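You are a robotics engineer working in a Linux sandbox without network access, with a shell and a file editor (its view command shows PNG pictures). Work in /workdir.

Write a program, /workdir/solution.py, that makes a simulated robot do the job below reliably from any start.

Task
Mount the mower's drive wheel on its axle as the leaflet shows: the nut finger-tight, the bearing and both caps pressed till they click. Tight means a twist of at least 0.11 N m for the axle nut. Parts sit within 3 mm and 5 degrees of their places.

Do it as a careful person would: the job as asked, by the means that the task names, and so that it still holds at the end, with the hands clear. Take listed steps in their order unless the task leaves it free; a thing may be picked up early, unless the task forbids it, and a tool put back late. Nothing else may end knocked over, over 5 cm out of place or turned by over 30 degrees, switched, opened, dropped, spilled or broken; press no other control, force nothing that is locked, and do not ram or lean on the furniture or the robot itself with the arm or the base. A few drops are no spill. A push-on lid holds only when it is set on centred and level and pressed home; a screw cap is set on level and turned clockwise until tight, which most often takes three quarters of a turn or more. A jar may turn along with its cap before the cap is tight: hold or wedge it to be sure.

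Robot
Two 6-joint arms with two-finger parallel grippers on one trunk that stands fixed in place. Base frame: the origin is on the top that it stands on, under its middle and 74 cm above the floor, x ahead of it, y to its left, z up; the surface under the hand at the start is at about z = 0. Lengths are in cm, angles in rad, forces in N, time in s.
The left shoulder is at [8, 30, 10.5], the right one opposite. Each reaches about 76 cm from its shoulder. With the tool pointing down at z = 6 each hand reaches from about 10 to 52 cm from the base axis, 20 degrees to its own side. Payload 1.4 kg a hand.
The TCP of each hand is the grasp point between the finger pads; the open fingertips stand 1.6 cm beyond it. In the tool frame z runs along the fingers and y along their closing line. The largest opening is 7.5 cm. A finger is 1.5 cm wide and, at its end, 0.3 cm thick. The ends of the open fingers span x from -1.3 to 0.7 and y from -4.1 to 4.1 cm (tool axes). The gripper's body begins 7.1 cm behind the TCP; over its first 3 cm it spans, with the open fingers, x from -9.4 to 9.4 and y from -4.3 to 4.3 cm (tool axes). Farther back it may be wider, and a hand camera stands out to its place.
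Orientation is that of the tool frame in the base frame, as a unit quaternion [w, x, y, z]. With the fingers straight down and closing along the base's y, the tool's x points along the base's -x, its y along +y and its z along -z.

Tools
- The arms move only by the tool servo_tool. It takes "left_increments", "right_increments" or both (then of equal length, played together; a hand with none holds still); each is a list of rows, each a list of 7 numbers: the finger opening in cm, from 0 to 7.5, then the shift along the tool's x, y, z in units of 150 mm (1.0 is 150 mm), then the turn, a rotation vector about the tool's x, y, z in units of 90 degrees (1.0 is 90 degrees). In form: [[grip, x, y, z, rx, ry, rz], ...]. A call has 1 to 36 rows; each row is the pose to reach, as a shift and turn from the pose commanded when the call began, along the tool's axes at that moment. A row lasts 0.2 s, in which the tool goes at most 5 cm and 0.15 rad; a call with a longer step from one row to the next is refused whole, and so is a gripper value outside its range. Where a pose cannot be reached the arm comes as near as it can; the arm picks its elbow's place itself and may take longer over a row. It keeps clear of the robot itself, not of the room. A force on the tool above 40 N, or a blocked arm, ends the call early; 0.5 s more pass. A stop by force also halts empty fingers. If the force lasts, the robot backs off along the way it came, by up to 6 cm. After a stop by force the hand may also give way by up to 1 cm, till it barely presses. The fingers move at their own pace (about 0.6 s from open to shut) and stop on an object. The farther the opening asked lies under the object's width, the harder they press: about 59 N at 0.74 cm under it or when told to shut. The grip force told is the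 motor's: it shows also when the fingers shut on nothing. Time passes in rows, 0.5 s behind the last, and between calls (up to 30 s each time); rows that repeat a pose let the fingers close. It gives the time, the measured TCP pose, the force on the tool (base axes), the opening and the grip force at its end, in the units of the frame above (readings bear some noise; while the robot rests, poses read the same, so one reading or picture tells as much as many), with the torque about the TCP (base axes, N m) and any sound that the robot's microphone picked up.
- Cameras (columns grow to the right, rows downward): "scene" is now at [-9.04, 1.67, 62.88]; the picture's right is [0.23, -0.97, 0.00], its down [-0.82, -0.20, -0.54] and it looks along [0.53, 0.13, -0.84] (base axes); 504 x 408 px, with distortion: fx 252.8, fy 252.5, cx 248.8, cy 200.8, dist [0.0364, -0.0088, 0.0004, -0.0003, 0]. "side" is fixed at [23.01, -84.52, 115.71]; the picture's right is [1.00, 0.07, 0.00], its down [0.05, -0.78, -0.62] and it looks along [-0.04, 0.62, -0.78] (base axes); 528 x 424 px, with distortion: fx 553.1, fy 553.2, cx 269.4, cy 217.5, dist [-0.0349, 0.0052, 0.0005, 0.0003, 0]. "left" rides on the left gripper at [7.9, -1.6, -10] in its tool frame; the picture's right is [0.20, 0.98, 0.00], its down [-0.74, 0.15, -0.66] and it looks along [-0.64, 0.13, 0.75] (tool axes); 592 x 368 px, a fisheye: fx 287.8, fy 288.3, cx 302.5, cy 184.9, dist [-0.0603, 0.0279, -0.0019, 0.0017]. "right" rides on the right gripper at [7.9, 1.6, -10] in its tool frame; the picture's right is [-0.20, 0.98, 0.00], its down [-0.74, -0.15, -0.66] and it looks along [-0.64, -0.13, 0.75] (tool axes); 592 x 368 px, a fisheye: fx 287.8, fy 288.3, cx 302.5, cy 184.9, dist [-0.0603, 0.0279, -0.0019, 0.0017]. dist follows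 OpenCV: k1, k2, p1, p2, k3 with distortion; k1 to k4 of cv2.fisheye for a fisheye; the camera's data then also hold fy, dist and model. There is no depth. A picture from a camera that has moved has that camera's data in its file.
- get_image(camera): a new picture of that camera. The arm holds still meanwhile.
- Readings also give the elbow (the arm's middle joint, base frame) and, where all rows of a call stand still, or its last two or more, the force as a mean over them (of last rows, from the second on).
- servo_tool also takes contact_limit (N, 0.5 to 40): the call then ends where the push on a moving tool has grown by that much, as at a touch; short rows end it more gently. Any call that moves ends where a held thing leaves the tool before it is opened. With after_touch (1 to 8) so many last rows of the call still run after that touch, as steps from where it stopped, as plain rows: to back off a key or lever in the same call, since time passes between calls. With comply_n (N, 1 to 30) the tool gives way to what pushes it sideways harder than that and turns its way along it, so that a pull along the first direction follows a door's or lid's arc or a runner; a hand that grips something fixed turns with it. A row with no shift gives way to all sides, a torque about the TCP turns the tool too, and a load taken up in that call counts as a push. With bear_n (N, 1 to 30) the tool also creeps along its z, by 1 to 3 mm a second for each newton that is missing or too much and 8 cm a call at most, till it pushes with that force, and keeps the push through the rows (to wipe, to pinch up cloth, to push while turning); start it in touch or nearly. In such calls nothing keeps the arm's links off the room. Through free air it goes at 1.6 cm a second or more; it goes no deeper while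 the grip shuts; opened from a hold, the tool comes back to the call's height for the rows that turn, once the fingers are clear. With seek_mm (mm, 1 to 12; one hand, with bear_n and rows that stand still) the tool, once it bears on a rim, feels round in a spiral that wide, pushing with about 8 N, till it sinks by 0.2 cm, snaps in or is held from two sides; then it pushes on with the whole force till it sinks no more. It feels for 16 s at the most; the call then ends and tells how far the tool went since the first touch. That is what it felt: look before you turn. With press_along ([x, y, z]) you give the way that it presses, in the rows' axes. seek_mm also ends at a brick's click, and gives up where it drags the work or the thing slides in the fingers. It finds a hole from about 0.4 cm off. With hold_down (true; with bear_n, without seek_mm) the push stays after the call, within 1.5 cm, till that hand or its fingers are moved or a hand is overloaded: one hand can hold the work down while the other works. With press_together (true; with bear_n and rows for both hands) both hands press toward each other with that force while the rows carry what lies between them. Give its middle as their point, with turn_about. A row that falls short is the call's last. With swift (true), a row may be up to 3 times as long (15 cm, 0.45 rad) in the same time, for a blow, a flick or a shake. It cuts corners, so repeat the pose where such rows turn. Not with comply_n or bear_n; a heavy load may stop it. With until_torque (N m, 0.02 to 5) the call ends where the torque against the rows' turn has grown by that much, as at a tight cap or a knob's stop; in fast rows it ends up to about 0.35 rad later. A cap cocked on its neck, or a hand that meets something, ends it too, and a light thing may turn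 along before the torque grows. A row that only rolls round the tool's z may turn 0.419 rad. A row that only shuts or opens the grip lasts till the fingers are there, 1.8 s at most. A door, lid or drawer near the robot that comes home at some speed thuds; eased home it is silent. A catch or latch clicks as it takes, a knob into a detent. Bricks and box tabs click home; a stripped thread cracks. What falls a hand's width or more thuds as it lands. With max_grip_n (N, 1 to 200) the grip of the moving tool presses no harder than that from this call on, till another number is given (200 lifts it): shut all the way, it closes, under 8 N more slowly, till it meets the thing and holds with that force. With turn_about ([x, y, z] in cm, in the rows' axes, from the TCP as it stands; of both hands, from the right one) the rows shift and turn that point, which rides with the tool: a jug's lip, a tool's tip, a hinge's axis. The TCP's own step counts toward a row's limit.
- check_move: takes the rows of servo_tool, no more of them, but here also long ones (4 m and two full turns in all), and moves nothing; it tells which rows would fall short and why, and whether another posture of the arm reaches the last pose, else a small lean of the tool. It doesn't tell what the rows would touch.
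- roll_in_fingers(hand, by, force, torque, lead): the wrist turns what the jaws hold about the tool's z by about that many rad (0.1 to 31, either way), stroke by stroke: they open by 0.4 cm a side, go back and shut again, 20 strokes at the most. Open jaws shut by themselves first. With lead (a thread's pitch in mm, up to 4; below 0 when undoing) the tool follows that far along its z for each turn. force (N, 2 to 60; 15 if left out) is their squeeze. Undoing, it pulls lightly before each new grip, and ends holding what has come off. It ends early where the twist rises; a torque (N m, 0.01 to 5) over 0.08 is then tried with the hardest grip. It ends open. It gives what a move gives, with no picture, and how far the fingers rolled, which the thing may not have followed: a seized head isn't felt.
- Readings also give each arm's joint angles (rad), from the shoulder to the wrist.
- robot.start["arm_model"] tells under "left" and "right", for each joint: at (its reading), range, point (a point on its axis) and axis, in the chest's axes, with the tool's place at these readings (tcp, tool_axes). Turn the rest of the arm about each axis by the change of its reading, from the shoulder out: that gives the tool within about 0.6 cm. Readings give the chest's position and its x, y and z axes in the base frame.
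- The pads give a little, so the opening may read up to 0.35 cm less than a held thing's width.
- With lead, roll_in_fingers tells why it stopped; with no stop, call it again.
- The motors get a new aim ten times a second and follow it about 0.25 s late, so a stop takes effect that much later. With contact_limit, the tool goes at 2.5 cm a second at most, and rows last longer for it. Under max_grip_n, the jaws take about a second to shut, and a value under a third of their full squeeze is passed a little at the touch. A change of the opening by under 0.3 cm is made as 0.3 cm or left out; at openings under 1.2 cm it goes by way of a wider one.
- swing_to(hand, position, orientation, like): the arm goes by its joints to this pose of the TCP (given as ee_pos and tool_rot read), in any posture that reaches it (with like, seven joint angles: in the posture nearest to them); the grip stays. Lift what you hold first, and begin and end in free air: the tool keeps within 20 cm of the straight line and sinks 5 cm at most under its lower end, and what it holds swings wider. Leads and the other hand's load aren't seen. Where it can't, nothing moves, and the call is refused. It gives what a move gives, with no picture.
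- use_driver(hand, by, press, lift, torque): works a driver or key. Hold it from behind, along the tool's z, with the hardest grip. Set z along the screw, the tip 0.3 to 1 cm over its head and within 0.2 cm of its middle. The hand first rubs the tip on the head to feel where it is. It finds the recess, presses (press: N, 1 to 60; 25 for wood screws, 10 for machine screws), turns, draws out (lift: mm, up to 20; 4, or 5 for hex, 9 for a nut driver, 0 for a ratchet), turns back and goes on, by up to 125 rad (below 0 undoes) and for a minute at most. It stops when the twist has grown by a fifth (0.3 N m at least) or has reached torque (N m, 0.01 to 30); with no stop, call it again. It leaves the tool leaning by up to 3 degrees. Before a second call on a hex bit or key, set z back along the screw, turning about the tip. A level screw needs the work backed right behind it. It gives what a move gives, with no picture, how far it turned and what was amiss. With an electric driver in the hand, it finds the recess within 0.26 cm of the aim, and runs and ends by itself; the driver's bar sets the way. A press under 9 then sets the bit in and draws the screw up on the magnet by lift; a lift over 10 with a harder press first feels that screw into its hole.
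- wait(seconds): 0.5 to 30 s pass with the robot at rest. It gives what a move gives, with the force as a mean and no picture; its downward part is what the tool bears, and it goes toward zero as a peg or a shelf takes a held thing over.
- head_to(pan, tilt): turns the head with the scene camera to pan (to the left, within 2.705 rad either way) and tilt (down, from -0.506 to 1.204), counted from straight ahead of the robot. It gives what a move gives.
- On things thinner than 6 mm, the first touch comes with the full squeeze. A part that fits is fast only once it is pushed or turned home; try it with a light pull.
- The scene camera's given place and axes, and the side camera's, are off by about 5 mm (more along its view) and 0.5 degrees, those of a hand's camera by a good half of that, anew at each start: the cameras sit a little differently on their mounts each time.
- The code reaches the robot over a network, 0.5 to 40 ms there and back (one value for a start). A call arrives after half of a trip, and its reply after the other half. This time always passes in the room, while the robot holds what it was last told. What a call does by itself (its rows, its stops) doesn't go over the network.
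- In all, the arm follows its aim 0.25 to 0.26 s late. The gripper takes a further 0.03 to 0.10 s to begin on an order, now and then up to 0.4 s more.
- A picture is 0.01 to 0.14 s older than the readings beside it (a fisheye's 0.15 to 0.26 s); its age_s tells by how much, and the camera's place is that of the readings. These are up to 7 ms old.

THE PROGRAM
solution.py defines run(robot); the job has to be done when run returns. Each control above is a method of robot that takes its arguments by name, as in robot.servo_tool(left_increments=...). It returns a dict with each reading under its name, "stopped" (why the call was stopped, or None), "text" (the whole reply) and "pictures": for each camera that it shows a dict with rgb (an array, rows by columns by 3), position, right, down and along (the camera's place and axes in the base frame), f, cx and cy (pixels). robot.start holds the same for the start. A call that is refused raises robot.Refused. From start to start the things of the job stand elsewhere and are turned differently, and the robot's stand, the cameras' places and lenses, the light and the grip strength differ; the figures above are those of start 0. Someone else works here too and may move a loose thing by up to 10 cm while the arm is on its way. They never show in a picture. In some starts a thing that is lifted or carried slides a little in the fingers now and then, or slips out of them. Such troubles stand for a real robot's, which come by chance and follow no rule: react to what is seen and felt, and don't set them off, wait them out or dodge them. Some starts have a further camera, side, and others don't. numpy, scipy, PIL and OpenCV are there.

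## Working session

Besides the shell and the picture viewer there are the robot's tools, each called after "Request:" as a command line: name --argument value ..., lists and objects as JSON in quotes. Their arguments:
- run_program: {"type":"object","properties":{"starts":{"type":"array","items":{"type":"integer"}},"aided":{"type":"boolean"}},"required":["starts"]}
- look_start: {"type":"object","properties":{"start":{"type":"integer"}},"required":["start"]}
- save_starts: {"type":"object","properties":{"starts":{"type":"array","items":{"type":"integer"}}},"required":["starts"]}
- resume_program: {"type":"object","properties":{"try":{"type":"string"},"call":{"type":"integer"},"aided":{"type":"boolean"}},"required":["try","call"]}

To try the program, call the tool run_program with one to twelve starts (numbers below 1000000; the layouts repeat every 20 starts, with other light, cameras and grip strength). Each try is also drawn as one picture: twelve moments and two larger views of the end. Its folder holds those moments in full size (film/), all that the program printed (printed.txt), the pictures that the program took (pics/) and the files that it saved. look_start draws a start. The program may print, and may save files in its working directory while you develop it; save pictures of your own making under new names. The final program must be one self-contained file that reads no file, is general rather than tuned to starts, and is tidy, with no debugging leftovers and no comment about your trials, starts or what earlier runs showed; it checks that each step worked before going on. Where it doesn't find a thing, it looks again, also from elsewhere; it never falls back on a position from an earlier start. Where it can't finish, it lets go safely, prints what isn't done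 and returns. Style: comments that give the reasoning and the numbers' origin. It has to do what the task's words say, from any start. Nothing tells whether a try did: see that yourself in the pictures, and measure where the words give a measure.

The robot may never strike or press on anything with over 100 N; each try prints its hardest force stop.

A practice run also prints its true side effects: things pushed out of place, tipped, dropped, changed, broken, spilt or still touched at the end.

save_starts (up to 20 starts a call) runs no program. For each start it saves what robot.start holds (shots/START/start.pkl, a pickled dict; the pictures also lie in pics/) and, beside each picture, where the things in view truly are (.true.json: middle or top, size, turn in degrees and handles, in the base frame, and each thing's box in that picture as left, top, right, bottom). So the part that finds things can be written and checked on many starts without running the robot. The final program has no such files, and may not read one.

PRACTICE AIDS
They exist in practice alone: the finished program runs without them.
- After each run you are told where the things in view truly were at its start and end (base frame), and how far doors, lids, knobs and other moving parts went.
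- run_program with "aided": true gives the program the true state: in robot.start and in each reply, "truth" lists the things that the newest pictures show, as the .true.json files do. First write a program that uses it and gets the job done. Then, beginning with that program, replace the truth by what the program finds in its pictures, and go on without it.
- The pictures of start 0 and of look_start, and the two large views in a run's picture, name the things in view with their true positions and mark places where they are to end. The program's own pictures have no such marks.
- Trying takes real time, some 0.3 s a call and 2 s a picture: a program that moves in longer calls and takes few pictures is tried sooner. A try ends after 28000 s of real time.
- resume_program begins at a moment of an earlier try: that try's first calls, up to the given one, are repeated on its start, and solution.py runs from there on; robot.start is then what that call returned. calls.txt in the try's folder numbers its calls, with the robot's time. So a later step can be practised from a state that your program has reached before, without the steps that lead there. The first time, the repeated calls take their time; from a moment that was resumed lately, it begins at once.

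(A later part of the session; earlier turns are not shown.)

```bash
cd /workdir && cat src/e_finding.py src/d_room.py src/b_things.py
```

```text
# ---------------------------------------------------------------- finding things by their colour

STEP = 2 * CELL
GRID = np.stack(np.meshgrid(*(c + STEP * np.arange(n // 2) for c, n in zip(MAP_CORNER, MAP_SHAPE)), 0., indexing='ij'), -1)[:, :, 0]
# Each part's mean colour against the wood (see Plan), and how far that varies with view and gloss.
COLOURS = {SHIELD: ((-.21, -.20, -.45), (.04, .04, .15)), GEAR: ((-.17, -.15, -.3), (.05, .05, .25)),
           PINION_CAP: ((.3, .52, .25), (.13, .22, .22)), WHEEL: ((-.22, -.19, .53), (.05, .05, .22)),
           BEARING: ((-.17, -.14, .12), (.04, .04, .24)), NUT: ((0., .48, -.14), (.06, .17, .3)),
           HUB_CAP: ((1.05, -.21, -.15), (.25, .08, .4))}


def ramp(value, zero, one):
    return np.clip((value - zero) / (one - zero), 0, 1)


def mean_over(values, weights, inner, outer):
    """Weighted mean over a ring (radii in cm) round each cell, and the share of the ring that had weight."""
    a = STEP * np.arange(-int(outer / STEP) - 1, int(outer / STEP) + 2)
    r = np.hypot(a, a[:, None])
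    kernel = ramp(r, outer + STEP / 2, outer - STEP / 2) * (ramp(r, inner - STEP / 2, inner + STEP / 2) if inner else 1)
    kernel, weights = np.float32(kernel / kernel.sum()), np.float32(weights)
    share = cv2.filter2D(weights, -1, kernel)
    return cv2.filter2D(values * weights[..., None], -1, kernel) / np.maximum(share, .02)[..., None], share


def peaks(values, apart):
    return values >= cv2.dilate(np.float32(values), np.ones((2 * int(apart / STEP) + 1,) * 2)) - 1e-6


class Plan:
    """A picture laid flat on the bench.

    Colours are logarithms (red over green, green over blue, brightness) counted from those of the
    bare wood, which makes them independent of the light and of the camera's colour cast."""

    def __init__(self, cam, known=()):
        self.cam, self.eye = cam, cam.pose[:3, 3]
        light = np.log(cv2.GaussianBlur(cam.rgb, (0, 0), 1.2 if cam.fisheye else .6) + 4)
        tones = np.dstack([light[..., 0] - light[..., 1], light[..., 1] - light[..., 2], light.mean(-1)])
        uv = cam.project(GRID)
        self.seen = cam.sees(uv) & (norm(GRID - self.eye, axis=-1) < 2.6 * self.eye[2])
        self.seen &= sample(cam.cover(known), uv, cv2.INTER_NEAREST) == 0
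        # The wood is the reddest large surface before the robot.
        ahead = sample(tones, uv)[self.seen & (norm(GRID - (10, 0, 0), axis=-1) < 62) & (GRID[..., 0] > -10)]
        if len(ahead):
            tones -= np.median(ahead[ahead[:, 0] > np.percentile(ahead[:, 0], 90) - .15], axis=0)
        self.tones = sample(tones, uv)
        # Grey things and walls lie 0.2 under the wood in red; the pegboard is 0.2 yellower.
        red, yellow, _ = cv2.split(cv2.GaussianBlur(tones, (0, 0), 1.))
        pegboard = cv2.GaussianBlur((yellow - red).clip(-.2, .25), (0, 0), 2.5) > .105
        self.wood_pixels = np.uint8((red > -.125) & (red < .2) & (np.abs(yellow - red) < .2) & ~pegboard)
        self.wood = self.seen & (sample(self.wood_pixels, uv, cv2.INTER_NEAREST) > 0)

    def beneath(self, cell, height):
        """The place (x, y) of something this high that covers a cell."""
        return (self.eye + (cell - self.eye) * (1 - height / self.eye[2]))[..., :2]

    def spots(self, part):
        """Patches of the part's size and colour with wood round them, as (likeness, place)."""
        colour, give = np.array(COLOURS[part])
        height = part.height * (1 if part is WHEEL else .6)      # the wheel shows by its light top
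        radius = part.radius / (1 - height / self.eye[2])
        inside, visible = mean_over(self.tones, self.seen, 0, .8 * radius)
        clear = radius + .6 * part.height + .5
        around, wood = mean_over(self.tones, self.wood, clear, clear + 2)
        wood += .75 * (1 - mean_over(self.tones, self.seen, clear, clear + 2)[1])    # what is hidden may be wood
        seen, wanted = (inside - around) / give, colour / give
        strength = seen @ wanted / (wanted @ wanted)
        likeness = ramp(wood, .5, .97) * ramp(visible, .3, .85) * ramp(strength, .3, .6)
        likeness *= np.exp(-((seen - wanted) ** 2).sum(-1) / 10)
        found = peaks(strength * (likeness > .03), part.radius + 1) & (likeness > .03)
        return list(zip(likeness[found], self.beneath(GRID[found], height)))

    def board(self):
        """The best fit of the base round the reddest patches: one of them is its arm."""
        red = mean_over(self.tones * self.seen[..., None], np.ones_like(self.seen), 0, 4.5)[0][..., 0]
        found = peaks(red, 5) & (red > .1)
        tries = []
        for middle in self.beneath(GRID[found][np.argsort(-red[found])[:4]], ARM_TOP):
            for yaw in rad(np.arange(0, 360, 4)):
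                T = flat(*middle, yaw) @ flat(-SHAFT_X / 2, 0)
                tries.append(scan(self.cam, T, base_edges(self.cam.eye(T)), lattice(1.6, .4)))
        if tries:
            return Fit(self.cam, base_edges, max(tries, key=lambda t: t[0])[1], np.r_[1, 1, .01, rad([.05, .05, 3])], (3, 2, 1.5))


def map_clutter(plans, bodies):
    """How high the things on and round the bench may be, leaving out these known bodies.

    A ray that ends on wood met nothing on its way, so whatever stands on a cell ends under the
    lowest such ray. What is out of sight is taken to be free over a cell, and for a whole cell to
    be like the nearest one in sight."""
    levels = np.array([0, 1, 2, 3.5, 5, 7, 9, 12, 15, 19, 24, 30, 38, 50])
    seen, free = np.zeros((2, len(levels) - 1) + GRID.shape[:2], bool)
    for plan in plans:
        # Small patches of wood colour are pictures on a leaflet or glints on a can.
        _, labels, sizes, _ = cv2.connectedComponentsWithStats(cv2.morphologyEx(plan.wood_pixels, cv2.MORPH_OPEN, np.ones((4, 4))))
        bare = np.uint8((labels > 0) & (sizes[labels, cv2.CC_STAT_AREA] > 500)) | plan.cam.cover(bodies)
        for k, z in enumerate(levels[:-1]):
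            uv = plan.cam.project(GRID + z * UP)
            sees = plan.cam.sees(uv)
            seen[k] |= sees
            free[k] |= sees & (sample(bare, uv, cv2.INTER_NEAREST) > 0)
    heights = levels[np.logical_and.accumulate(seen & ~free).sum(0)]
    heights = heights[tuple(distance_transform_edt(~seen[0], return_distances=False, return_indices=True))]
    heights = cv2.morphologyEx(np.float32(heights), cv2.MORPH_OPEN, np.ones((2, 2)))       # drops specks of grain
    return heights.repeat(2, 0).repeat(2, 1)


# ---------------------------------------------------------------- parts that have fallen

# The small parts can tumble. For each: its tilt on its side (degrees), the colour of its outline, and
# its two ends as radius, height and radius of the dark middle.
TUMBLING = {GEAR: (90, ANY, (1.42, 0, .6), (1.42, 1.4, .6)), PINION_CAP: (90, ORANGE, (.92, 0, .64), (.92, .87, 0)),
            BEARING: (79, ANY, (1.39, 0, 1.19), (1.6, 1.17, 1.19)), NUT: (104, BRASS, (1.1, 0, .53), (.88, 1.17, .53)),
            HUB_CAP: (90, RED, (2.48, 0, 2.17), (2.48, 2.68, 0))}
LEANS = rad(np.arange(-38, 47, 4))       # how far the hand can tip over the bench before palm or camera touch it


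def tumbled_edges(part, eye):
    """A small part from any side: its outline, and the rim and hole of the end that shows."""
    _, colour, *ends = TUMBLING[part]
    rows = [flanks(min(ends)[0], .2 * part.height, .75 * part.height, eye, colour, 6)]
    for (radius, z, hole), way in zip(ends, (-1, 1)):
        shows = way * (eye[2] - z) / norm(eye)
        rows.append(near(radius, z, eye, ANY if shows > .1 else colour, 14))
        if shows > .1:
            rows.append(far(radius, z, eye, colour, 14))
        if shows > .2 and hole:
            rows.append(arc(hole, z, DARK, 14))
    return np.concatenate(rows)


def grounded(part, pose):
    """The shift that sets a part at this pose down on the bench."""
    return frame(-np.concatenate(part.bodies(pose))[:, 2].min() * UP)


def make_out(cams, part, at):
    """Tries every way for a part to lie near a point on its support; gives the fits of the one that the pictures bear out best."""
    if part in TUMBLING:
        tilts, step, shifts, blur = (0, TUMBLING[part][0], 180), 15, lattice(2, .1), 1.2
    else:                                # the wide parts can only lean on something
        tilts, step, shifts, blur = (0, 9, 18), 45, lattice(5, .3, [0, 1, 2, 3]), 3
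    ways = []
    for tilt in tilts:
        # A cap shows its underside only by the hole, so the rest of the model must be the same either way up.
        edges = partial(tumbled_edges, part) if tilt > 45 or part in (PINION_CAP, HUB_CAP) else part.edges
        for yaw in np.arange(0, 360, step if tilt % 180 else 100):
            T = flat(0, 0, rad(yaw)) @ frame(turn=(0, rad(tilt), 0)) @ frame(-part.height / 2 * UP)
            T = frame(at) @ grounded(part, T) @ T
            ways.append([Fit(cam, edges, scan(cam, T, edges(cam.eye(T)), shifts, blur)[1], np.r_[[.2] * 3, rad([5, 5, 5])],
                             (4 * blur, 3 * blur, 2 * blur, 2, 1.5)) for cam in cams])
    return max(ways, key=lambda fits: sum(fit.merit for fit in fits))


def change(before, after, points):
    """Whether two pictures differ at each point of a grid, by more than a slip of two steps would explain."""
    uvs = before.project(points), after.project(points)
    a, b = (np.log(cv2.GaussianBlur(sample(cam.rgb, uv), (0, 0), .8) + 12) for cam, uv in zip((before, after), uvs))
    beyond = np.maximum(b - cv2.dilate(a, np.ones((5, 5))), cv2.erode(a, np.ones((5, 5))) - b).max(-1)
    return (beyond > .12) & before.sees(uvs[0]) & after.sees(uvs[1])


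class Fallen(Part):
    """A part as it lies after a fall. Its frame is level, on the bench under the grip, with x toward the part's top."""

    def __init__(self, part, pose):
        points, grip = np.concatenate(part.bodies(pose)), put(pose, (part.tips + .3) * UP[None])[0]
        low, high = points[:, 2].min(), points[:, 2].max()
        self.rests = Place(*grip[:2], np.arctan2(pose[1, 2], pose[0, 2]), spread=(1., 1., .2, .5))
        self.lie, self.tumbled = inv(self.rests.pose) @ pose, pose[2, 2] < .7
        super().__init__('fallen ' + part.name, self.lying_edges, [(norm(points[:, :2] - grip[:2], axis=1).max(), low, high)], .2,
                         2. if part is NUT else part.width,      # the nut may be caught anywhere from its flats to its flange
                         max(low + .3, grip[2] - 1) if self.tumbled else grip[2] - .3, 0, 0)
        self.upright = part

    def lying_edges(self, eye):
        eye = put(inv(self.lie), eye[None])[0]
        model = tumbled_edges(self.upright, eye) if self.tumbled else self.upright.edges(eye)
        return np.c_[put(self.lie, model[:, :3]), model[:, 3:6] @ self.lie[:3, :3].T, model[:, 6:9] @ self.lie[:3, :3].T, model[:, 9:]]

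    def tilts(self, holds):
        """How far it is from upright when the hand that holds it so takes each of the LEANS."""
        return np.arccos(((holds @ self.lie)[..., :3, 2] @ grasp_pose(0, 0, LEANS)[:, 2, :3].T).clip(-1, 1))

    def righted(self, hold):
        """The held part and its hold anew, with the hand tipped so that it comes nearest to upright."""
        tool = grasp_pose(0, 0, LEANS[self.tilts(hold).argmin()])
        tool = grounded(self.upright, tool @ hold @ self.lie) @ tool
        load = Fallen(self.upright, tool @ hold @ self.lie)
        return load, inv(tool) @ load.rests.pose


# ---------------------------------------------------------------- room to move

CELL = .25
MAP_CORNER, MAP_SHAPE = np.array([-30., -95.]), (480, 760)


def cells(points):
    i, j = np.moveaxis(((points[..., :2] - MAP_CORNER) / CELL).round().astype(int), -1, 0)
    return i.clip(0, MAP_SHAPE[0] - 1), j.clip(0, MAP_SHAPE[1] - 1)


def paint(heights, points):
    """Raises a height map to the top of a convex body."""
    patch = np.zeros(MAP_SHAPE, np.uint8)
    cv2.fillConvexPoly(patch, cv2.convexHull(np.transpose(cells(points)[::-1]).astype(np.int32)), 1)
    np.maximum(heights, patch * np.float32(points[:, 2].max()), out=heights)


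def swollen(heights, margin):
    """The same things, wider and higher by a margin; the bare bench stays as it is."""
    size = 2 * int(round(margin / CELL)) + 1
    wide = cv2.dilate(heights, cv2.getStructuringElement(cv2.MORPH_ELLIPSE, (size, size)))
    return np.where(wide > 0, wide + margin, 0)


def overlap(heights, poses, points):
    """How deep (cm) the points reach into the height map, for each pose."""
    P = put(poses, points)
    return (heights[cells(P)] - P[..., 2]).max(-1).clip(0, 8)


def hand_points(opening, load=None, hold=None):
    bodies = finger_bodies(opening) + [PALM, WRIST]
    if load:
        bodies += [put(hold, ring(r * share, z0, 6 + int(4 * r))) for r, z0, _ in load.shape for share in (.5, .75, 1)]
    return np.concatenate(bodies)


def grasp_pose(tips, yaw, lean=0.):
    """The tool in a part's frame: fingertips astride its axis at this height, tipped about the closing line."""
    yaw, lean = np.broadcast_arrays(yaw, lean)
    tips = frame(np.multiply.outer(tips + .65 * np.abs(np.sin(lean)), UP), np.multiply.outer(yaw, UP))
    return tips @ frame(turn=np.multiply.outer(lean, [0, -1, 0])) @ DOWN @ frame(-TIP * UP)


def leaned(T, bearing, lean):
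    """The tool tipped so that its fingers point away from the arm's foot."""
    axis = np.stack([np.sin(bearing), -np.cos(bearing), 0 * bearing], -1)
    T = np.broadcast_to(T, np.shape(lean) + (4, 4))
    return frame(T[..., :3, 3], axis * np.asarray(lean)[..., None]) @ frame(-T[..., :3, 3]) @ T


def travel(arm, goal, heights):
    """To a pose in free air, by the route that best keeps clear: up, drawn in, round, out and down."""
    first, (last, room) = arm.aim - arm.lag, arm.reach(goal)
    if room < 0:
        raise Trouble(f'the {arm.side} arm cannot reach {goal[:3, 3].round(1)}')
    levels, radii, leans = np.meshgrid([0, 8, 12, 15.5, 19, 24], [99, 42, 34, 27, 21], rad([0, 8, 16, 25, 40, 55]), indexing='ij')
    vias = []
    for end in (arm.true_pose(first), goal):
        way = end[:2, 3] - arm.foot
        shift = np.concatenate([np.minimum(radii / norm(way) - 1, 0)[..., None] * way, (levels - end[2, 3]).clip(0)[..., None]], -1)
        q, room = arm.reach(leaned(frame(shift) @ end, arm.bearing(end[:3, 3]), leans))
        least = (room > .03).argmax(-1)[..., None]               # the least lean that reaches it
        vias.append(np.take_along_axis(q, least[..., None], -2)[(room > .03).any(-1), 0])
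    points = hand_points(arm.grip, arm.load, arm.hold)
    maps = [(swollen(heights, margin), weight) for margin, weight in ((.25, 60), (1.5, 8), (3., .7))]

    def cost(a, b, count):
        poses = arm.true_pose(np.linspace(*np.broadcast_arrays(a, b), count))
        length = norm(np.diff(poses[..., :3, 3], axis=0), axis=-1).sum(0) + 4 * norm(a - b, axis=-1)
        low = (1.5 - put(poses, points)[..., 2].min(-1)).clip(0)
        return length * (1 + (20 * low + sum(w * overlap(m, poses, points) for m, w in maps)).mean(0))

    out, back = cost(first, vias[0], 10), cost(vias[1], last, 10)
    routes = [(cost(first, last, 40), [last])]
    for i in np.argsort(out)[:14]:
        across = out[i] + cost(vias[0][i], vias[1], 20) + back
        routes.append((across.min(), [vias[0][i], vias[1][across.argmin()], last]))
    price, route = min(routes, key=lambda r: r[0])
    arm.job.log('  travel', arm.side, round(price), [np.round(arm.true_pose(q)[:3, 3], 1).tolist() for q in route])  # DBG
    arm.lag = np.zeros(6)
    arm.follow(route, 2.5 if arm.load else 3.5, rest=2)
    if norm((arm.pose - goal)[:3, 3]) > 4:
        arm.aim = arm.angles
        raise Trouble(f'the {arm.side} arm fell short of {goal[:3, 3].round(1)}')


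# ---------------------------------------------------------------- the things of the job
# All sizes were measured from pictures of the parts. Each thing's frame stands on its underside,
# on its axis; the base's x runs from the axle to the drive shaft.

BOARD_TOP = 1.8
ARM_TOP = BOARD_TOP + .48            # the red arm that carries axle and shaft
AXLE_TOP = BOARD_TOP + 6.72
THREAD = 1.22                        # its length; under it the axle is thicker
SHAFT_TOP = BOARD_TOP + 2.59
SHAFT_X = 5.0
DISH = 2.6, 6.8, 2.86                # the wheel's face between hub and rim: radii and height
BOARD_X, BOARD_Y = (-3.994, 8.354), (-12.948, 9.382)


def base_edges(eye):
    (x0, x1), (y0, y1), z, shaft = BOARD_X, BOARD_Y, BOARD_TOP, (SHAFT_X, 0)
    rows = [edge((x0, y0, z), (x0, y1, z), (-1, 0, 0), LIGHT, 30), edge((x1, y0, z), (x1, y1, z), (1, 0, 0), LIGHT, 30),
            edge((x0, y0, z), (x1, y0, z), (0, -1, 0), LIGHT, 16), edge((x0, y1, z), (x1, y1, z), (0, 1, 0), LIGHT, 16),
            arc(2.0, ARM_TOP, RED, 20, np.pi, np.pi / 2), arc(2.4, ARM_TOP, RED, 20, 0, np.pi / 2, shaft),
            flanks(.6, ARM_TOP + .5, AXLE_TOP - 1.6, eye, ANY, 8), axle_tip_edges(eye),
            flanks(.58, ARM_TOP + .3, SHAFT_TOP - .3, eye, ANY, 5, shaft)]
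    rows += [arc(.394, z + .07, (-1, 0, .6), 12, at=(x, y)) for x in (-2.91, 7.27) for y in (-11.87, 8.304)]
    # The lever's detent holes lie on a circle round the shaft.
    rows += [arc(.323, z, DARK, 12, at=(SHAFT_X + 8.6 * np.cos(a), 8.6 * np.sin(a)))
             for a in rad([-73.9, -83.9, -111.9, -121.9, -131.9])]
    return np.concatenate(rows)


def axle_tip_edges(eye):
    return np.concatenate([arc(.4, AXLE_TOP, ANY, 16), flanks(.5, AXLE_TOP - .9, AXLE_TOP - .3, eye, ANY, 3)])


SIDE_HOLE = arc(.665, .2, LIGHT - GREY, 16, at=(SHAFT_X, 0))        # the shield's, for the drive shaft


def shield_edges(eye):
    return np.concatenate([arc(7.2, .2, GREY + DARK, 60), SIDE_HOLE, arc(.652, 1.59, DARK, 14),
                           near(1.21, 1.59, eye, LIGHT, 16), near(1.21, .2, eye, DARK, 16)])


def gear_edges(eye):
    rows = [arc(.6, 1.4, DARK, 16)]
    for a in np.arange(13) * 2 * np.pi / 13:
        out, side = np.array([np.cos(a), np.sin(a), 0]), np.array([-np.sin(a), np.cos(a), 0])
        rows += [edge(1.15 * out + s * .192 * side + 1.4 * UP, 1.45 * out + s * .125 * side + 1.4 * UP, s * side, ANY, 2)
                 for s in (-1, 1)]
        rows.append(arc(1.5, 1.4, ANY, 1, a))
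    return np.concatenate(rows)


def pinion_cap_edges(eye):
    return np.concatenate([far(.935, .87, eye, ORANGE, 16), near(.935, 0, eye, ORANGE, 16, 1.4),
                           flanks(.935, .2, .7, eye, ORANGE, 3)])


def wheel_edges(eye):
    return np.concatenate([arc(7.272, 4.1, LIGHT, 48), far(6.848, 4.07, eye, DARK, 30, 2.), arc(2.095, 4.27, ANY, 24),
                           arc(1.44, 4.28, DARK, 20), far(.642, 3.38, eye, DARK, 10, 1.5), near(2.49, 3.31, eye, ANY, 12),
                           near(2.54, 2.86, eye, ANY, 12), near(2.108, 3.39, eye, ANY, 12)])


def bearing_edges(eye):
    return np.concatenate([far(1.61, 1.14, eye, ANY, 24, 1.7), near(1.61, 1.08, eye, ANY, 16), arc(1.194, 1.2, DARK, 24),
                           arc(.86, 1.2, LIGHT, 20), arc(.64, 1.2, ANY, 16), near(1.39, 0, eye, ANY, 10, 1.)])


def nut_edges(eye):
    rows = [arc(.535, 1.2, ANY, 14), near(1.12, .15, eye, BRASS, 16, 1.7)]
    for a in np.arange(6) * np.pi / 3:
        out, side = np.array([np.cos(a), np.sin(a), 0]), np.array([-np.sin(a), np.cos(a), 0])
        middle = .848 * out + 1.15 * UP
        rows.append(edge(middle - .39 * side, middle + .39 * side, out, ANY, 3))
    return np.concatenate(rows)


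def hub_cap_edges(eye):
    return np.concatenate([far(2.495, 2.66, eye, RED, 24), near(2.495, 0, eye, RED, 24, 1.4),
                           flanks(2.495, .4, 2.2, eye, RED, 8)])


class Part:
    def __init__(self, name, edges, shape, repeat, width, tips, seat, entry, x=0.):
        self.name, self.edges = name, edges
        self.upright = self                  # see Fallen
        self.shape = shape                   # stacked cylinders: (radius, from z, to z)
        self.repeat = repeat                 # turn after which it looks the same (0: round)
        self.width, self.tips = width, tips  # width where it is gripped, height of the fingertips there
        self.opening = min(7.5, width + 2.2)
        self.seat = seat                     # height of its underside when mounted
        self.place = frame((x, 0, seat))     # ... and its pose on the base
        self.entry = entry - seat            # how far over its seat it begins to slide on
        self.radius, self.height = max(s[0] for s in shape), max(s[2] for s in shape)

    def bodies(self, T, margin=0.):
        return [put(T, np.r_[ring(r + margin, z0, 24), ring(r + margin, z1, 24)]) for r, z0, z1 in self.shape]


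SHIELD = Part('dust shield', shield_edges, [(7.2, 0, .2), (1.21, .2, 1.6)], 2 * np.pi, 2.42, .45, ARM_TOP, AXLE_TOP)
GEAR = Part('pinion gear', gear_edges, [(1.5, 0, 1.4)], 2 * np.pi / 13, 2.6, .35, 2.58, SHAFT_TOP, SHAFT_X)
PINION_CAP = Part('pinion cap', pinion_cap_edges, [(.95, 0, 1.)], 0, 1.9, .25, 4.0, SHAFT_TOP, SHAFT_X)
WHEEL = Part('drive wheel', wheel_edges, [(9.9, 0, 4.4)], 0, 4.2, 3.68, 2.7, AXLE_TOP - 1.17)
BEARING = Part('wheel bearing', bearing_edges, [(1.39, 0, 1.), (1.6, 1., 1.2)], 0, 3.1, .6, 6.1, AXLE_TOP)
NUT = Part('axle nut', nut_edges, [(1.1, 0, .2), (.88, .2, 1.2)], np.pi / 3, 1.65, .58, 7.37, AXLE_TOP)
HUB_CAP = Part('hub cap', hub_cap_edges, [(2.5, 0, 2.9)], 0, 5.0, 1.2, 6.1, 6.97)
PARTS = [SHIELD, GEAR, PINION_CAP, WHEEL, BEARING, NUT, HUB_CAP]      # in the leaflet's order

# ---------------------------------------------------------------- the gripper (tool frame)

TIP = 1.55                           # the fingertips stand this far beyond the TCP
# Cuts through a finger: z, least x, greatest x, thickness outward from its pad.
FINGER_CUTS = [(TIP, -.6, .65, .3), (-1.3, -3.3, .65, .8), (-3.6, -5.6, .7, 1.75), (-6.5, -9.6, .7, 3.9)]
FINGER_COLOUR = np.array([-1., -.1, .4])


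def finger_edges(opening):
    rows = []
    for s in (-1, 1):
        def at(x, y, z):
            return x, s * (opening / 2 + y), z
        rows += [edge(at(.6, .295, 1.3), at(.6, .634, -.6), (0, s, 0), FINGER_COLOUR, 10),
                 edge(at(.6, .788, -1.3), at(.6, 1.742, -3.6), (0, s, 0), FINGER_COLOUR, 12),
                 edge(at(-.65, -.042, 1.3), at(-3.4, .113, -1.5), (0, -s, 0), FINGER_COLOUR, 14),
                 edge(at(.5, 0, TIP), at(-.3, 0, TIP), (0, -s, 0), FINGER_COLOUR, 5),
                 edge(at(.6, .06, 1.512), at(.6, .2, 1.512), UP, FINGER_COLOUR, 3)]
    return np.concatenate(rows)


def slab(cut0, cut1, step):
    """Points on the sides of a body between two rectangles (z, x0, x1, y0, y1)."""
    points = []
    for z, x0, x1, y0, y1 in np.linspace(cut0, cut1, 2 + int(abs(cut1[0] - cut0[0]) / step)):
        xs, ys = (np.linspace(a, b, 2 + int(abs(b - a) / step)) for a, b in ((x0, x1), (y0, y1)))
        points += [(x, y, z) for x in xs for y in (y0, y1)] + [(x, y, z) for x in (x0, x1) for y in ys[1:-1]]
    return np.array(points)


def finger_bodies(opening, margin=0.):
    bodies = []
    for s in (-1, 1):
        cuts = [(z + margin, x0 - margin, x1 + margin, s * (opening / 2 - margin), s * (opening / 2 + y + margin))
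                for z, x0, x1, y in FINGER_CUTS]
        bodies += [slab(a, b, 1.1) for a, b in zip(cuts, cuts[1:])]
    return bodies


PALM = slab((-7., -9.6, 1., -5.5, 5.5), (-10., -9.6, 1., -5.5, 5.5), 2.5)
WRIST = np.r_[slab((-7.1, 1., 9.4, -4.3, 4.3), (-10., 1., 9.4, -4.3, 4.3), 3.1),      # with the camera
              slab((-14., -8.4, 0., -4., 4.), (-24., -8.4, 0., -4., 4.), 5.1)]
```

```bash
cd /workdir && cat src/c_arm.py; cat dev/drv_full.py; cat build.py; cat dev/ed.py; cat dev/lg.sh
```

```text
# ---------------------------------------------------------------- an arm

DOWN = frame(turn=(0, np.pi, 0))     # fingers down, the hand camera on the robot's side
JOINTS = [0, 1, 3, 4, 5, 6]          # the third of the seven readings is no joint
ROW_UNITS = np.array([15.] * 3 + [np.pi / 2] * 3)
MOUNTS = {'left': frame((7.84, -1.635, -10.09), (-.5987, -.487, 1.3041)),
          'right': frame((7.84, 1.635, -10.09), (-.5139, -.632, 1.6901))}
GAINS = np.array([8000.] * 3 + [1000.] * 3)      # N cm for each rad that a joint trails its command
# How the real arm differs from its readings, as its camera measures it: six joint offsets, the sag of
# shoulder and wrist, the place (as the head camera has it) and tilt of its foot, the camera's seat on its mount.
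ERROR_MEAN = np.r_[[0.] * 6, rad([.44, .78]), [0.] * 3, rad([0, -.9, 0]), [0.] * 6]
ERROR_SPREAD = np.r_[[rad(2.5)] * 6, rad([.2, .25]), 1.5, 1., .15, rad([.3, .3, .01]), .25, .2, .33, [rad(.3)] * 3]
SAG, FOOT, MOUNT = slice(6, 8), slice(8, 14), slice(14, 20)
# What that model leaves unexplained in one picture.
VIEW_SPREAD = np.r_[[.04] * 3, [rad(.12)] * 3]


class Place:
    """Where a thing rests: x, y, yaw, and a z that takes up the arm's error there. `spread` is the trust in the first guess."""

    def __init__(self, x, y, yaw=0., z=0., spread=(1., 1., .2, .15)):
        self.guess, self.spread = np.array([x, y, yaw, z], float), np.array(spread)
        self.at = self.guess.copy()

    @property
    def pose(self):
        return flat(*self.at)


class Arm:
    """Moves by true poses: what the camera has seen corrects what the motors read."""

    def __init__(self, job, side, start):
        self.job, self.side = job, side
        model, chest = start['arm_model'][side], np.array(start['chest position'])
        self.rest, self.range = np.array(model['at'])[JOINTS], np.array(model['range'])[JOINTS]
        self.range[2, 0] = .35                       # the elbow is straight at 0.24, where the arm cannot be steered
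        self.points, self.axes = np.array(model['point'])[JOINTS] + chest, np.array(model['axis'])[JOINTS]
        self.axes /= norm(self.axes, axis=1, keepdims=True)
        self.screws = np.zeros((6, 4, 4))
        self.screws[:, :3, :3] = np.cross(np.eye(3), self.axes[:, None])
        self.screws[:, :3, 3] = np.cross(self.points, self.axes)
        self.tool = frame(chest + model['tcp'], Rotation.from_matrix(np.transpose(model['tool_axes'])).as_rotvec())
        self.foot = self.points[0, :2]
        self.error, self.views = ERROR_MEAN.copy(), []
        self.grip = 7.5
        self.load, self.hold = None, None            # the part in the fingers and its pose in the tool frame
        self.aim = self.angles                       # joint angles of the commanded pose
        self.lag = np.zeros(6)                       # how far the command must lead for the joints to arrive

    # ---- readings

    def read(self, key):
        return self.job.reply[f'{self.side}_{key}']

    @property
    def reading(self):
        return frame(self.read('ee_pos'), Rotation.from_quat(np.roll(self.read('tool_rot'), -1)).as_rotvec())

    @property
    def angles(self):
        """Joint angles that fit the tool's place, which is read more finely than the joints."""
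        return self.inverse(self.reading, np.array(self.read('joint angles'))[JOINTS], 3)[0]

    @property
    def pose(self):
        return self.true_pose(self.angles)

    @property
    def holds(self):
        """Whether the opening fits the part in the fingers; the pads give by up to 0.35 cm."""
        return self.load is not None and -.45 < self.read('opening') - self.load.width < .15

    # ---- kinematics

    def links(self, q):
        a = (q - self.rest)[..., None, None]
        T = np.eye(4) + np.sin(a) * self.screws + (1 - np.cos(a)) * (self.screws @ self.screws)
        for i in range(1, 6):
            T[..., i, :, :] = T[..., i - 1, :, :] @ T[..., i, :, :]
        return T

    def forward(self, q):
        return self.links(q)[..., 5, :, :] @ self.tool

    def slope(self, links):
        """How the tool shifts and turns with each joint."""
        axes = (links[..., :3, :3] @ self.axes[..., None])[..., 0]
        points = put(links, self.points[:, None])[..., 0, :]
        return np.concatenate([np.cross(axes, (links[..., 5:, :, :] @ self.tool)[..., :3, 3] - points), axes], -1)

    def inverse(self, T, q, rounds=20):
        """Damped Newton steps; gives the angles and by how many cm they miss the pose."""
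        q = np.broadcast_to(q, T.shape[:-2] + (6,)).copy()
        for _ in range(rounds):
            links = self.links(q)
            now = links[..., 5, :, :] @ self.tool
            miss = np.concatenate([T[..., :3, 3] - now[..., :3, 3], 20 * twist(T @ inv(now))[..., 3:]], -1)
            if np.abs(miss).max(initial=0) < 1e-3:
                break
            slope = self.slope(links) * np.repeat([1, 20], 3)
            step = np.linalg.solve(slope @ slope.swapaxes(-1, -2) + .3 * np.eye(6), slope @ miss[..., None])[..., 0]
            q += step / np.maximum(1, np.abs(step).max(-1, keepdims=True) / .4)
            q[..., 2] = q[..., 2].clip(.1, 2.75)     # keep the elbow up and bent
        return q, norm(miss, axis=-1)

    def offsets(self, q, error):
        offsets = np.broadcast_to(error[:6], q.shape).copy()
        offsets[..., [1, 3]] += error[SAG] * np.sin(np.cumsum(q[..., 1:4], -1)[..., ::2])      # by each link's slant
        return offsets

    def true_pose(self, q, error=None):
        error = self.error if error is None else error
        foot = flat(*self.foot)
        return foot @ nudge(error[FOOT]) @ inv(foot) @ self.forward(q + self.offsets(q, error))

    def reach(self, T):
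        """Angles that bring the real tool to these poses, and the room (rad) left to the joints' ends."""
        foot = flat(*self.foot)
        T = foot @ inv(nudge(self.error[FOOT])) @ inv(foot) @ T
        wrist = put(T, np.array([[-4.4, 0, -16.5]]))[..., 0, :]          # where the last two axes cross
        bearing = self.bearing(wrist)
        q = np.broadcast_to([0, .6, 1.5, .9, np.pi / 2, 0], T.shape[:-2] + (6,)).copy()
        q[..., 0] = bearing * self.axes[0, 2]
        q[..., 5] = wrap(yaw_of(T @ DOWN) - bearing) * np.sign(self.axes[5, 2])
        q, miss = self.inverse(T, q)
        q = q - self.offsets(q - self.error[:6], self.error)
        room = np.minimum(q - self.range[:, 0], self.range[:, 1] - q).min(-1)
        return q, np.where(miss < .02, room, -1.)

    def roll(self, T):
        """The last joint's angle at these poses, counterclockwise from above."""
        return self.reach(T)[0][..., 5] * np.sign(self.axes[5, 2])

    def allowed(self, T):
        """Whether the robot's own guard, which keeps the arm off its body, lets the tool come down to a pose."""
        over, there = self.reach(raised(T, np.array([5., -.3])))[0]
        return 'body' not in self.job.call('check_move', **self.rows(np.r_[np.linspace(self.aim, over, 7)[1:], [there]]))['text']

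    def bodies(self, margin=0.):
        """Convex bodies that hold the arm as it stands: foot, upper arm, forearm, wrist and hand."""
        q = self.angles
        joints = put(self.links(q + self.offsets(q, self.error)), self.points[:, None])[:, 0]
        ball = np.concatenate([ring(np.cos(a), np.sin(a), 10) for a in rad([-75, -40, 0, 40, 75])])
        ends = [(joints[0] - 4 * UP, 4.8), (joints[1], 4.5), (.45 * joints[1] + .55 * joints[2], 3.4), (joints[2], 6.2),
                (joints[3], 4.), (joints[5], 4.5)]
        limbs = [np.r_[a + (r + margin) * ball, b + (s + margin) * ball] for (a, r), (b, s) in zip(ends, ends[1:])]
        return limbs + [put(self.pose, body) for body in finger_bodies(self.grip, margin) + [PALM, WRIST]]

    def bearing(self, points):
        return np.arctan2(points[..., 1] - self.foot[1], points[..., 0] - self.foot[0])

    # ---- pictures and calibration

    def look(self):
        """A picture from the hand, placed as truly as is known, with the gripper masked out."""
        cam = Camera(self.job.call('get_image', camera=self.side)['pictures'][self.side])
        cam.angles = self.inverse(cam.pose @ inv(MOUNTS[self.side]), self.angles, 3)[0]
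        cam.opening = self.read('opening')
        self.job.record(self, cam)  # DBG
        return self.placed(cam)

    def camera_pose(self, q):
        return self.true_pose(q) @ MOUNTS[self.side] @ nudge(self.error[MOUNT])

    def placed(self, cam):
        cam.tool = self.true_pose(cam.angles)
        cam.pose = self.camera_pose(cam.angles)
        cam.hidden[:] = 0
        cam.hide(put(cam.tool, body) for body in finger_bodies(cam.opening, .1) + [PALM])
        return cam

    def learn(self, cam, fit, place):
        """Keeps what a fit says about a thing's pose before the camera (place None: the fingers)."""
        u, s, vt = np.linalg.svd(fit.slope, full_matrices=False)
        slope, miss = s[:, None] * vt, u.T @ fit.miss
        soften = inv(np.linalg.cholesky(np.eye(6) + slope @ np.diag(VIEW_SPREAD ** 2) @ slope.T))
        self.views.append((cam.angles, place, inv(fit.pose) @ cam.pose, soften @ slope, soften @ miss))
        del self.views[12:-24]                       # the first, spread-out views and the newest ones stay

    def calibrate(self):
        """The arm's errors and the things' places that best explain all its pictures."""
        angles, owners, seen, slopes, misses = zip(*self.views)
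        angles, seen, slopes, misses = map(np.array, (angles, seen, slopes, misses))
        places = list(dict.fromkeys(p for p in owners if p))
        index = np.array([places.index(p) if p else 0 for p in owners])
        fingers = np.array([p is None for p in owners])[:, None, None]
        n = len(ERROR_MEAN)
        guess = np.concatenate([ERROR_MEAN] + [p.guess for p in places])
        spread = np.concatenate([ERROR_SPREAD] + [p.spread for p in places])

        def residuals(x):
            tools = self.true_pose(angles, x[:n])
            at = x[n:].reshape(-1, 4)
            things = np.where(fingers, tools, frame(at[:, [0, 1, 3]], at[:, [2]] * UP)[index])
            off = twist(seen @ inv(tools @ MOUNTS[self.side] @ nudge(x[MOUNT])) @ things)
            return np.r_[((slopes @ off[..., None])[..., 0] + misses).ravel(), (x - guess) / spread]

        start = np.concatenate([self.error] + [p.at for p in places])
        result = least_squares(residuals, start, x_scale=spread, loss='soft_l1', f_scale=2.5, max_nfev=12)
        self.error = result.x[:n]
        for place, at in zip(places, result.x[n:].reshape(-1, 4)):
            place.at = at
        self.job.log('calibrate', self.side, np.round(norm(result.fun[:6 * len(angles)].reshape(-1, 6), axis=1), 1)[-12:], 'dq', np.round(np.degrees(self.error[:8]), 2), 'foot', np.round(self.error[8:11], 2), np.round(np.degrees(self.error[11:13]), 2), 'mount', np.round(self.error[14:17], 2), 'last', np.round(places[index[-1]].at, 3))  # DBG

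    # ---- motion

    def rows(self, path):
        steps = twist(inv(self.forward(self.aim)) @ self.forward(path)) / ROW_UNITS
        return {self.side + '_increments': np.c_[np.full(len(path), self.grip), steps].tolist()}

    def send(self, path, rest=0, **options):
        """Commands a list of joint angles, one row each."""
        path = np.clip(np.r_[path, [path[-1]] * rest] if rest else path, self.range[:, 0] + .005, self.range[:, 1] - .005)
        for first in range(0, len(path), 22):        # 22 rows turn by less than half a circle
            piece = path[first:first + 22]
            reply = self.job.call('servo_tool', **self.rows(piece), **options)
            self.aim = piece[-1]
            if reply['stopped']:
                self.aim = self.angles
                raise Trouble(f"the {self.side} arm was stopped: {reply['stopped']}")
            short = reply.get(f'{self.side} hand out of reach, approached as far as the arm can', '')
            if str(len(piece)) in re.findall(r'\d+', short.partition('(')[0]):
                # The robot would count on from a pose that it does not tell, so it is sent to where it is.
                self.aim = self.angles
                self.job.call('swing_to', hand=self.side, position=self.read('ee_pos'), orientation=self.read('tool_rot'),
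                              like=self.read('joint angles'))
                raise Trouble(f'the {self.side} arm fell short: {short}')

    def follow(self, corners, speed=3., turn=.12, rest=0, **options):
        """Runs through these joint angles at up to `speed` cm and `turn` rad a row, easing in and out."""
        corners = np.r_[[self.aim], np.reshape(corners, (-1, 6)) + self.lag]
        path = np.concatenate([np.linspace(a, b, 12, endpoint=False) for a, b in zip(corners, corners[1:])] + [corners[-1:]])
        poses = self.forward(path)
        steps = twist(inv(poses[:-1]) @ poses[1:])
        rows = np.maximum(norm(steps[:, :3], axis=1) / speed, norm(steps[:, 3:], axis=1) / turn)
        length = np.r_[0, np.cumsum(rows + 1e-9)]
        count = int(np.ceil(length[-1])) + (2 if length[-1] > 1 else 0)
        pace = np.minimum(1, np.minimum(np.arange(count) + 1, count - np.arange(count)) * .4)
        when = np.cumsum(pace) / pace.sum() * length[-1]
        self.send(np.stack([np.interp(when, length, column) for column in path.T], 1), rest, **options)

    def line(self, goal, speed=1.5, rest=0, **options):
        """A straight move of the tool."""
        start = self.wanted
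        way = twist(inv(start) @ goal)
        count = 1 + int(norm(way[:3]) + 10 * norm(way[3:]))
        q, room = self.reach(start @ nudge(np.linspace(0, way, count + 1)[1:]))
        if room.min() < -.03:
            raise Trouble(f'the {self.side} arm cannot reach {goal[:3, 3].round(1)}')
        self.follow(q, speed, rest=rest, **options)

    def settle(self, goal, tolerance, tries=5):
        """Comes to rest exactly at a pose.

        Friction leaves each joint up to 0.015 rad short, so the command is led on by what is
        still missing, until the tool is within `tolerance` sideways."""
        q = self.reach(goal)[0]
        self.line(goal, .7, rest=1)
        for _ in range(tries):
            miss = twist(inv(self.pose) @ goal)
            if norm((goal[:3, :3] @ miss[:3]) * [1, 1, .6]) < tolerance and norm(miss[3:]) < rad(1):
                break
            self.steer(q, .8)
            self.follow([q], rest=1)
        self.job.log('  settled', _, np.round(twist(inv(self.pose) @ goal) * [1, 1, 1, 57.3, 57.3, 57.3], 2), 'lag', np.round(self.lag * 1e3, 1))  # DBG
        if norm((self.pose - goal)[:3, 3]) > 4.5 * tolerance:
            raise Trouble(f'something keeps the {self.side} hand from {goal[:3, 3].round(1)}')

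    def steer(self, q, share):
        self.lag = self.lag + (share * (q - self.angles)).clip(-.025, .025)

    def bear(self, force):
        """Presses straight down on what the tool touches.

        The wrist is far softer than the shoulder, so a command that merely lies lower would also
        tip the tool and push it sideways. Here each joint is led by its own share of the torque."""
        q = self.angles
        self.lag = -force * self.slope(self.links(q))[:, 2] / GAINS
        self.follow([q], .6, rest=2)

    @property
    def wanted(self):
        """The pose that the arm was last sent to."""
        return self.true_pose(self.aim - self.lag)

    def lift(self, rise):
        """Up from where the tool really is; at the end of its reach the arm is drawn in as well."""
        pose, self.lag = self.pose, np.zeros(6)
        inward = -flat(0, 0, self.bearing(pose[:3, 3]))[:3, 0]
        goals = frame(rise * (UP + np.outer([0, .3, .6, 1, 2], inward))) @ pose
        self.line(goals[(self.reach(goals)[1] > -.02).argmax()], 1., rest=2)

    def fingers(self, opening, **options):
        self.grip = float(np.clip(opening, 0, 7.5))
        self.send(np.array([self.aim] * 3), **options)
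import sys
sys.path.insert(0,'/workdir/dev')
from dbg import *
ST['limit']=4500
import glob,sys,re
src=''.join(open(f).read() for f in sorted(glob.glob('/workdir/src/[a-z]_*.py')))
open('/workdir/dev/core.py','w').write(src)
if 'final' in sys.argv:
    out=''.join(l for l in src.splitlines(True) if not l.rstrip().endswith('# DBG'))
    open('/workdir/solution.py','w').write(out)
def sub(p,pairs):
    p='/workdir/src/'+p; s=open(p).read()
    for a,b in pairs:
        assert s.count(a)==1,(p,a,s.count(a))
        s=s.replace(a,b)
    open(p,'w').write(s)
def between(p,a,b,new):
    p='/workdir/src/'+p; s=open(p).read(); assert s.count(a)==1,(a,s.count(a)); i=s.index(a); j=s.index(b,i+1) if b else len(s)
    open(p,'w').write(s[:i]+new+s[j:])
#!/bin/bash
# lg.sh run from to [n]
grep -v -e "calibrate" -e "  fit .* held" -e " seat:" -e "stopped: None {}" /workdir/runs/$1/log.txt | cut -c1-${W:-190} | awk "/$2/,/${3:-zzzz}/" | head -${4:-70}
```

```bash
cd /workdir && cat src/a_geometry.py; ls dev; ls runs | tail -30
```

```text
"""Mounts the mower's drive wheel as the leaflet shows.

The order is: dust shield, pinion gear, pinion cap, wheel, bearing, axle nut, hub cap.

The head camera finds the base and the parts by their colour and maps what else stands on the
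bench. The arms' readings are millimetres and degrees off, so each arm is first calibrated on the
base with its own camera, and every grip and every seat is then measured close up by fitting an
edge model of the part to the picture. The arm nearer to the axle mounts; the other one hands over
what lies out of its reach by way of the bench. A step counts as done only when the part is seen on
its seat and, where it should, has clicked or come tight; otherwise it is taken up again.
"""
import re
from functools import partial
from itertools import chain

import cv2
import numpy as np
from scipy.ndimage import distance_transform_edt
from scipy.optimize import least_squares
from scipy.spatial.transform import Rotation

# ---------------------------------------------------------------- poses (4 x 4 matrices, cm)

UP = np.array([0., 0., 1.])
inv = np.linalg.inv
norm = np.linalg.norm
rad = np.radians


class Trouble(Exception):
    """A step did not work; the text says what was seen."""


def frame(shift=(0, 0, 0), turn=(0, 0, 0)):
    """Pose from a shift and a rotation vector; both may be stacked."""
    shift, turn = np.broadcast_arrays(np.asarray(shift, float), np.asarray(turn, float))
    T = np.zeros(shift.shape[:-1] + (4, 4))
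    T[..., :3, :3] = Rotation.from_rotvec(turn.reshape(-1, 3).copy()).as_matrix().reshape(shift.shape + (3,))
    T[..., :3, 3] = shift
    T[..., 3, 3] = 1
    return T


def twist(T):
    """Shift and rotation vector of a pose: the inverse of frame()."""
    turn = Rotation.from_matrix(T[..., :3, :3].reshape(-1, 3, 3)).as_rotvec()
    return np.concatenate([T[..., :3, 3], turn.reshape(T.shape[:-2] + (3,))], -1)


def nudge(x):
    return frame(x[..., :3], x[..., 3:])


def put(T, points):
    """Points carried by a pose (or by each of a stack of poses)."""
    return points @ T[..., :3, :3].swapaxes(-1, -2) + T[..., None, :3, 3]


def flat(x, y, yaw=0., z=0.):
    return frame((x, y, z), yaw * UP)


def raised(T, height):
    return frame(np.multiply.outer(height, UP)) @ T


def spun(T, angles):
    return T @ frame(turn=np.multiply.outer(angles, UP))


def yaw_of(T):
    return np.arctan2(T[..., 1, 0], T[..., 0, 0])


def wrap(angle):
    return (angle + np.pi) % (2 * np.pi) - np.pi


def ring(radius, z, count=16):
    a = np.arange(count) * 2 * np.pi / count
    return np.c_[radius * np.cos(a), radius * np.sin(a), np.full(count, z)]


def box(xs, ys, zs):
    return np.array([(x, y, z) for x in xs for y in ys for z in zs], float)


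# ---------------------------------------------------------------- cameras

class Camera:
    """One picture with its lens and the pose it was taken from."""

    def __init__(self, picture):
        self.rgb = picture['rgb'].astype(np.float32)
        self.pose = frame(picture['position'], Rotation.from_matrix(
            np.array([picture['right'], picture['down'], picture['along']]).T).as_rotvec())
        self.focal = np.array([picture['f'], picture.get('fy', picture['f'])])
        self.centre = np.array([picture['cx'], picture['cy']])
        self.dist = np.array(picture['dist'])
        self.fisheye = picture['model'] == 'fisheye'
        self.hidden = np.zeros(self.rgb.shape[:2], np.uint8)

    def project(self, points):
        X = (points - self.pose[:3, 3]) @ self.pose[:3, :3]
        k = self.dist
        if self.fisheye:
            r = np.hypot(X[..., 0], X[..., 1]) + 1e-9
            t = np.minimum(np.arctan2(r, X[..., 2]), 1.5)
            xy = X[..., :2] * (t * np.polyval([*k[::-1], 1], t * t) / r)[..., None]
        else:
            x, y = np.moveaxis((X[..., :2] / np.maximum(X[..., 2:], 1e-3)).clip(-9, 9), -1, 0)
            r2 = np.minimum(x * x + y * y, 4)
            d = np.polyval([k[4], k[1], k[0], 1], r2)
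            xy = np.stack([x * d + 2 * k[2] * x * y + k[3] * (r2 + 2 * x * x),
                           y * d + k[2] * (r2 + 2 * y * y) + 2 * k[3] * x * y], -1)
        return xy * self.focal + self.centre

    def eye(self, T):
        """Where the camera is, in the frame of a thing."""
        return (inv(T) @ self.pose)[:3, 3]

    def cover(self, bodies):
        """The pixels that convex bodies (lists of points) cover."""
        mask = np.zeros_like(self.hidden)
        for points in bodies:
            way = points - self.pose[:3, 3]
            ahead = way @ self.pose[:3, 2] > .2 * norm(way, axis=1)
            if ahead.any():
                cv2.fillConvexPoly(mask, cv2.convexHull(self.project(points[ahead]).round().astype(np.int32)), 1)
        return mask

    def hide(self, bodies):
        self.hidden |= self.cover(bodies)

    def sees(self, uv):
        rows, columns = self.hidden.shape
        u, v = np.moveaxis(uv.round().astype(int), -1, 0)
        inside = (u > 3) & (u < columns - 4) & (v > 3) & (v < rows - 4)
        if self.fisheye:                     # the lens's circle ends 60 degrees off its axis
            inside &= norm((uv - self.centre) / self.focal, axis=-1) < 0.97
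        return inside & (self.hidden[v.clip(0, rows - 1), u.clip(0, columns - 1)] == 0)


def sample(image, uv, how=cv2.INTER_LINEAR):
    uv = uv.astype(np.float32)
    return cv2.remap(image, uv[..., 0], uv[..., 1], how, borderMode=cv2.BORDER_REPLICATE)


# ---------------------------------------------------------------- edge models
# A model is a table of edge points: place, tangent, outward direction, and the colour by which
# the inside outshines the outside (all zero: any change of colour counts).

LIGHT = np.full(3, 1 / 3)
DARK = -LIGHT
RED = np.array([1, -.7, -.3])
ORANGE = np.array([1., 0, -1])
BRASS = np.array([.2, .8, -1])
GREY = np.array([-1., 0, 1])
ANY = np.zeros(3)


def arc(radius, z, colour, count, middle=0., half=np.pi, at=(0, 0)):
    a = middle + half * (2 * (np.arange(count) + .5) / count - 1)
    out = np.c_[np.cos(a), np.sin(a), 0 * a]
    return np.c_[radius * out + (*at, z), np.cross(UP, out), out, np.tile(colour, (count, 1))]


def edge(a, b, out, colour, count):
    a, b = np.array(a, float), np.array(b, float)
    points = a + np.outer((np.arange(count) + .5) / count, b - a)
    return np.c_[points, np.tile(np.r_[(b - a) / norm(b - a), out, colour], (count, 1))]


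def flanks(radius, z0, z1, eye, colour, count, at=(0, 0)):
    """The two sides of an upright cylinder as seen from the eye."""
    way = eye[:2] - at
    half = np.arccos(min(radius / norm(way), .99))
    sides = []
    for a in np.arctan2(way[1], way[0]) + np.array([-half, half]):
        out = np.array([np.cos(a), np.sin(a), 0])
        sides.append(edge(radius * out + (*at, z0), radius * out + (*at, z1), out, colour, count))
    return np.concatenate(sides)


def near(radius, z, eye, colour, count, half=1.3):
    return arc(radius, z, colour, count, np.arctan2(eye[1], eye[0]), half)


def far(radius, z, eye, colour, count, half=1.4):
    return near(radius, z, -eye, colour, count, half)


def image_edges(cam, T, model):
    """Pixel, unit tangent and outward unit normal of each model point."""
    uv = cam.project(put(T, model[:, :3]))
    along = cam.project(put(T, model[:, :3] + .01 * model[:, 3:6])) - uv
    out = cam.project(put(T, model[:, :3] + .01 * model[:, 6:9])) - uv
    along /= norm(along, axis=1, keepdims=True) + 1e-12
    normal = np.c_[along[:, 1], -along[:, 0]]
    return uv, along, normal * np.sign((normal * out).sum(1, keepdims=True))


def contrast(step, colour):
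    """How strongly a step in colour (last axis) speaks for edges of these colours."""
    return np.where(colour.any(-1), (step * colour).sum(-1), norm(step, axis=-1) / 1.7)


def measure(cam, T, model, reach):
    """Finds each model edge within `reach` pixels, to a fraction of a pixel."""
    uv, along, normal = image_edges(cam, T, model)
    s = np.arange(-reach - 1, reach + 1.01, .5)
    line = uv[:, None] + s[:, None] * normal[:, None]
    profile = sum(sample(cam.rgb, line + k * along[:, None], cv2.INTER_CUBIC) for k in (-.8, 0, .8)) / 3
    step = contrast(profile[:, :-2] - profile[:, 2:], model[:, None, 9:])
    mid = step[:, 1:-1]
    peaks = np.where((mid >= step[:, :-2]) & (mid >= step[:, 2:]), mid * np.exp(-.5 * (s[2:-2] / reach) ** 2), -1)
    best, each = peaks.argmax(1), np.arange(len(model))
    a, b, c = (step[each, best + k] for k in range(3))
    offset = s[best + 2] + .25 * (a - c) / np.minimum(a - 2 * b + c, -1e-6)
    seen = cam.sees(uv)
    return uv + offset[:, None] * normal, normal, seen, seen & (peaks.max(1) > 0) & (b > 2), b


def scan(cam, T, model, shifts, blur=1.2):
    """The best of many shifts (base frame) of a model, with its mean edge strength (0 to 1)."""
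    smooth = cv2.GaussianBlur(cam.rgb, (0, 0), blur)
    _, _, normal = image_edges(cam, T, model)
    uv = cam.project(put(T, model[:, :3]) + shifts[:, None])
    step = sample(smooth, uv - .5 * normal) - sample(smooth, uv + .5 * normal)
    strength = np.tanh(contrast(step, model[:, 9:]) / 5) * cam.sees(uv)
    score = strength.mean(1)
    return score.max(), frame(shifts[score.argmax()]) @ T


def lattice(reach, step, heights=(0.,)):
    a = np.arange(-reach, reach + 1e-6, step)
    return np.stack(np.meshgrid(a, a, heights), -1).reshape(-1, 3)


class Fit:
    """A model laid on a picture. `spread` says how far each of the six coordinates may give."""

    def __init__(self, cam, edges, T, spread, reaches=(4, 3, 2, 1.5)):
        x, stiffness = np.zeros(6), np.diag(1 / np.asarray(spread, float) ** 2)
        steps = nudge(1e-4 * np.r_[np.zeros((1, 6)), np.eye(6)])
        for reach in reaches:
            model = edges(cam.eye(T @ nudge(x)))
            found, normal, seen, good, strength = measure(cam, T @ nudge(x), model, reach)
            for _ in range(3):
                self.pose = T @ nudge(x)
                misses = ((cam.project(put(self.pose @ steps, model[:, :3])) - found) * normal).sum(-1)
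                miss, slope = misses[0], (misses[1:] - misses[0]).T / 1e-4
                # Edges are good to half a pixel; those that miss by more count less and less.
                weight = good / (1 + (3 * miss / reach) ** 2) / .5
                self.slope, self.miss = slope * weight[:, None], miss * weight
                x = x - np.linalg.solve(self.slope.T @ self.slope + stiffness,
                                        self.slope.T @ self.miss + stiffness @ x)
        self.agree = good & (np.abs(miss) < .8)
        self.seen = seen.mean()
        self.share = self.agree.sum() / max(seen.sum(), 1)
        self.merit = (self.agree * np.tanh(strength / 8) - .3 * seen).sum()        # to compare different models
        self.points = put(self.pose, model[:, :3])  # DBG
__pycache__
armmask.py
cam.py
core.py
crop.py
data.py
dbg.py
drv_full.py
dry.py
ed.py
edge.py
evalspots.py
ex.py
fallback1.py
geo_board.py
geo_board2.py
geo_finger.py
geo_parts.py
geo_s.py
geo_w2.py
hole.py
hull.py
kin.py
lg.sh
maps.py
mont.py
plans.py
sag.py
sag2.py
sag3.py
sag4.py
sig.py
sig2.py
t_far.py
t_pose.py
t_room.py
views.pkl
zoom.py
026_start18
026_start19
027_start3
028_start0
028_start1
028_start12
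028_start9
029_start9
030_start9
031_start9
032_start12
032_start2
032_start4
032_start5
032_start6
032_start9
033_start107
033_start108
034_start10
034_start108
034_start11
034_start13
034_start14
034_start15
034_start16
034_start17
034_start18
034_start19
034_start9
035_start13
```

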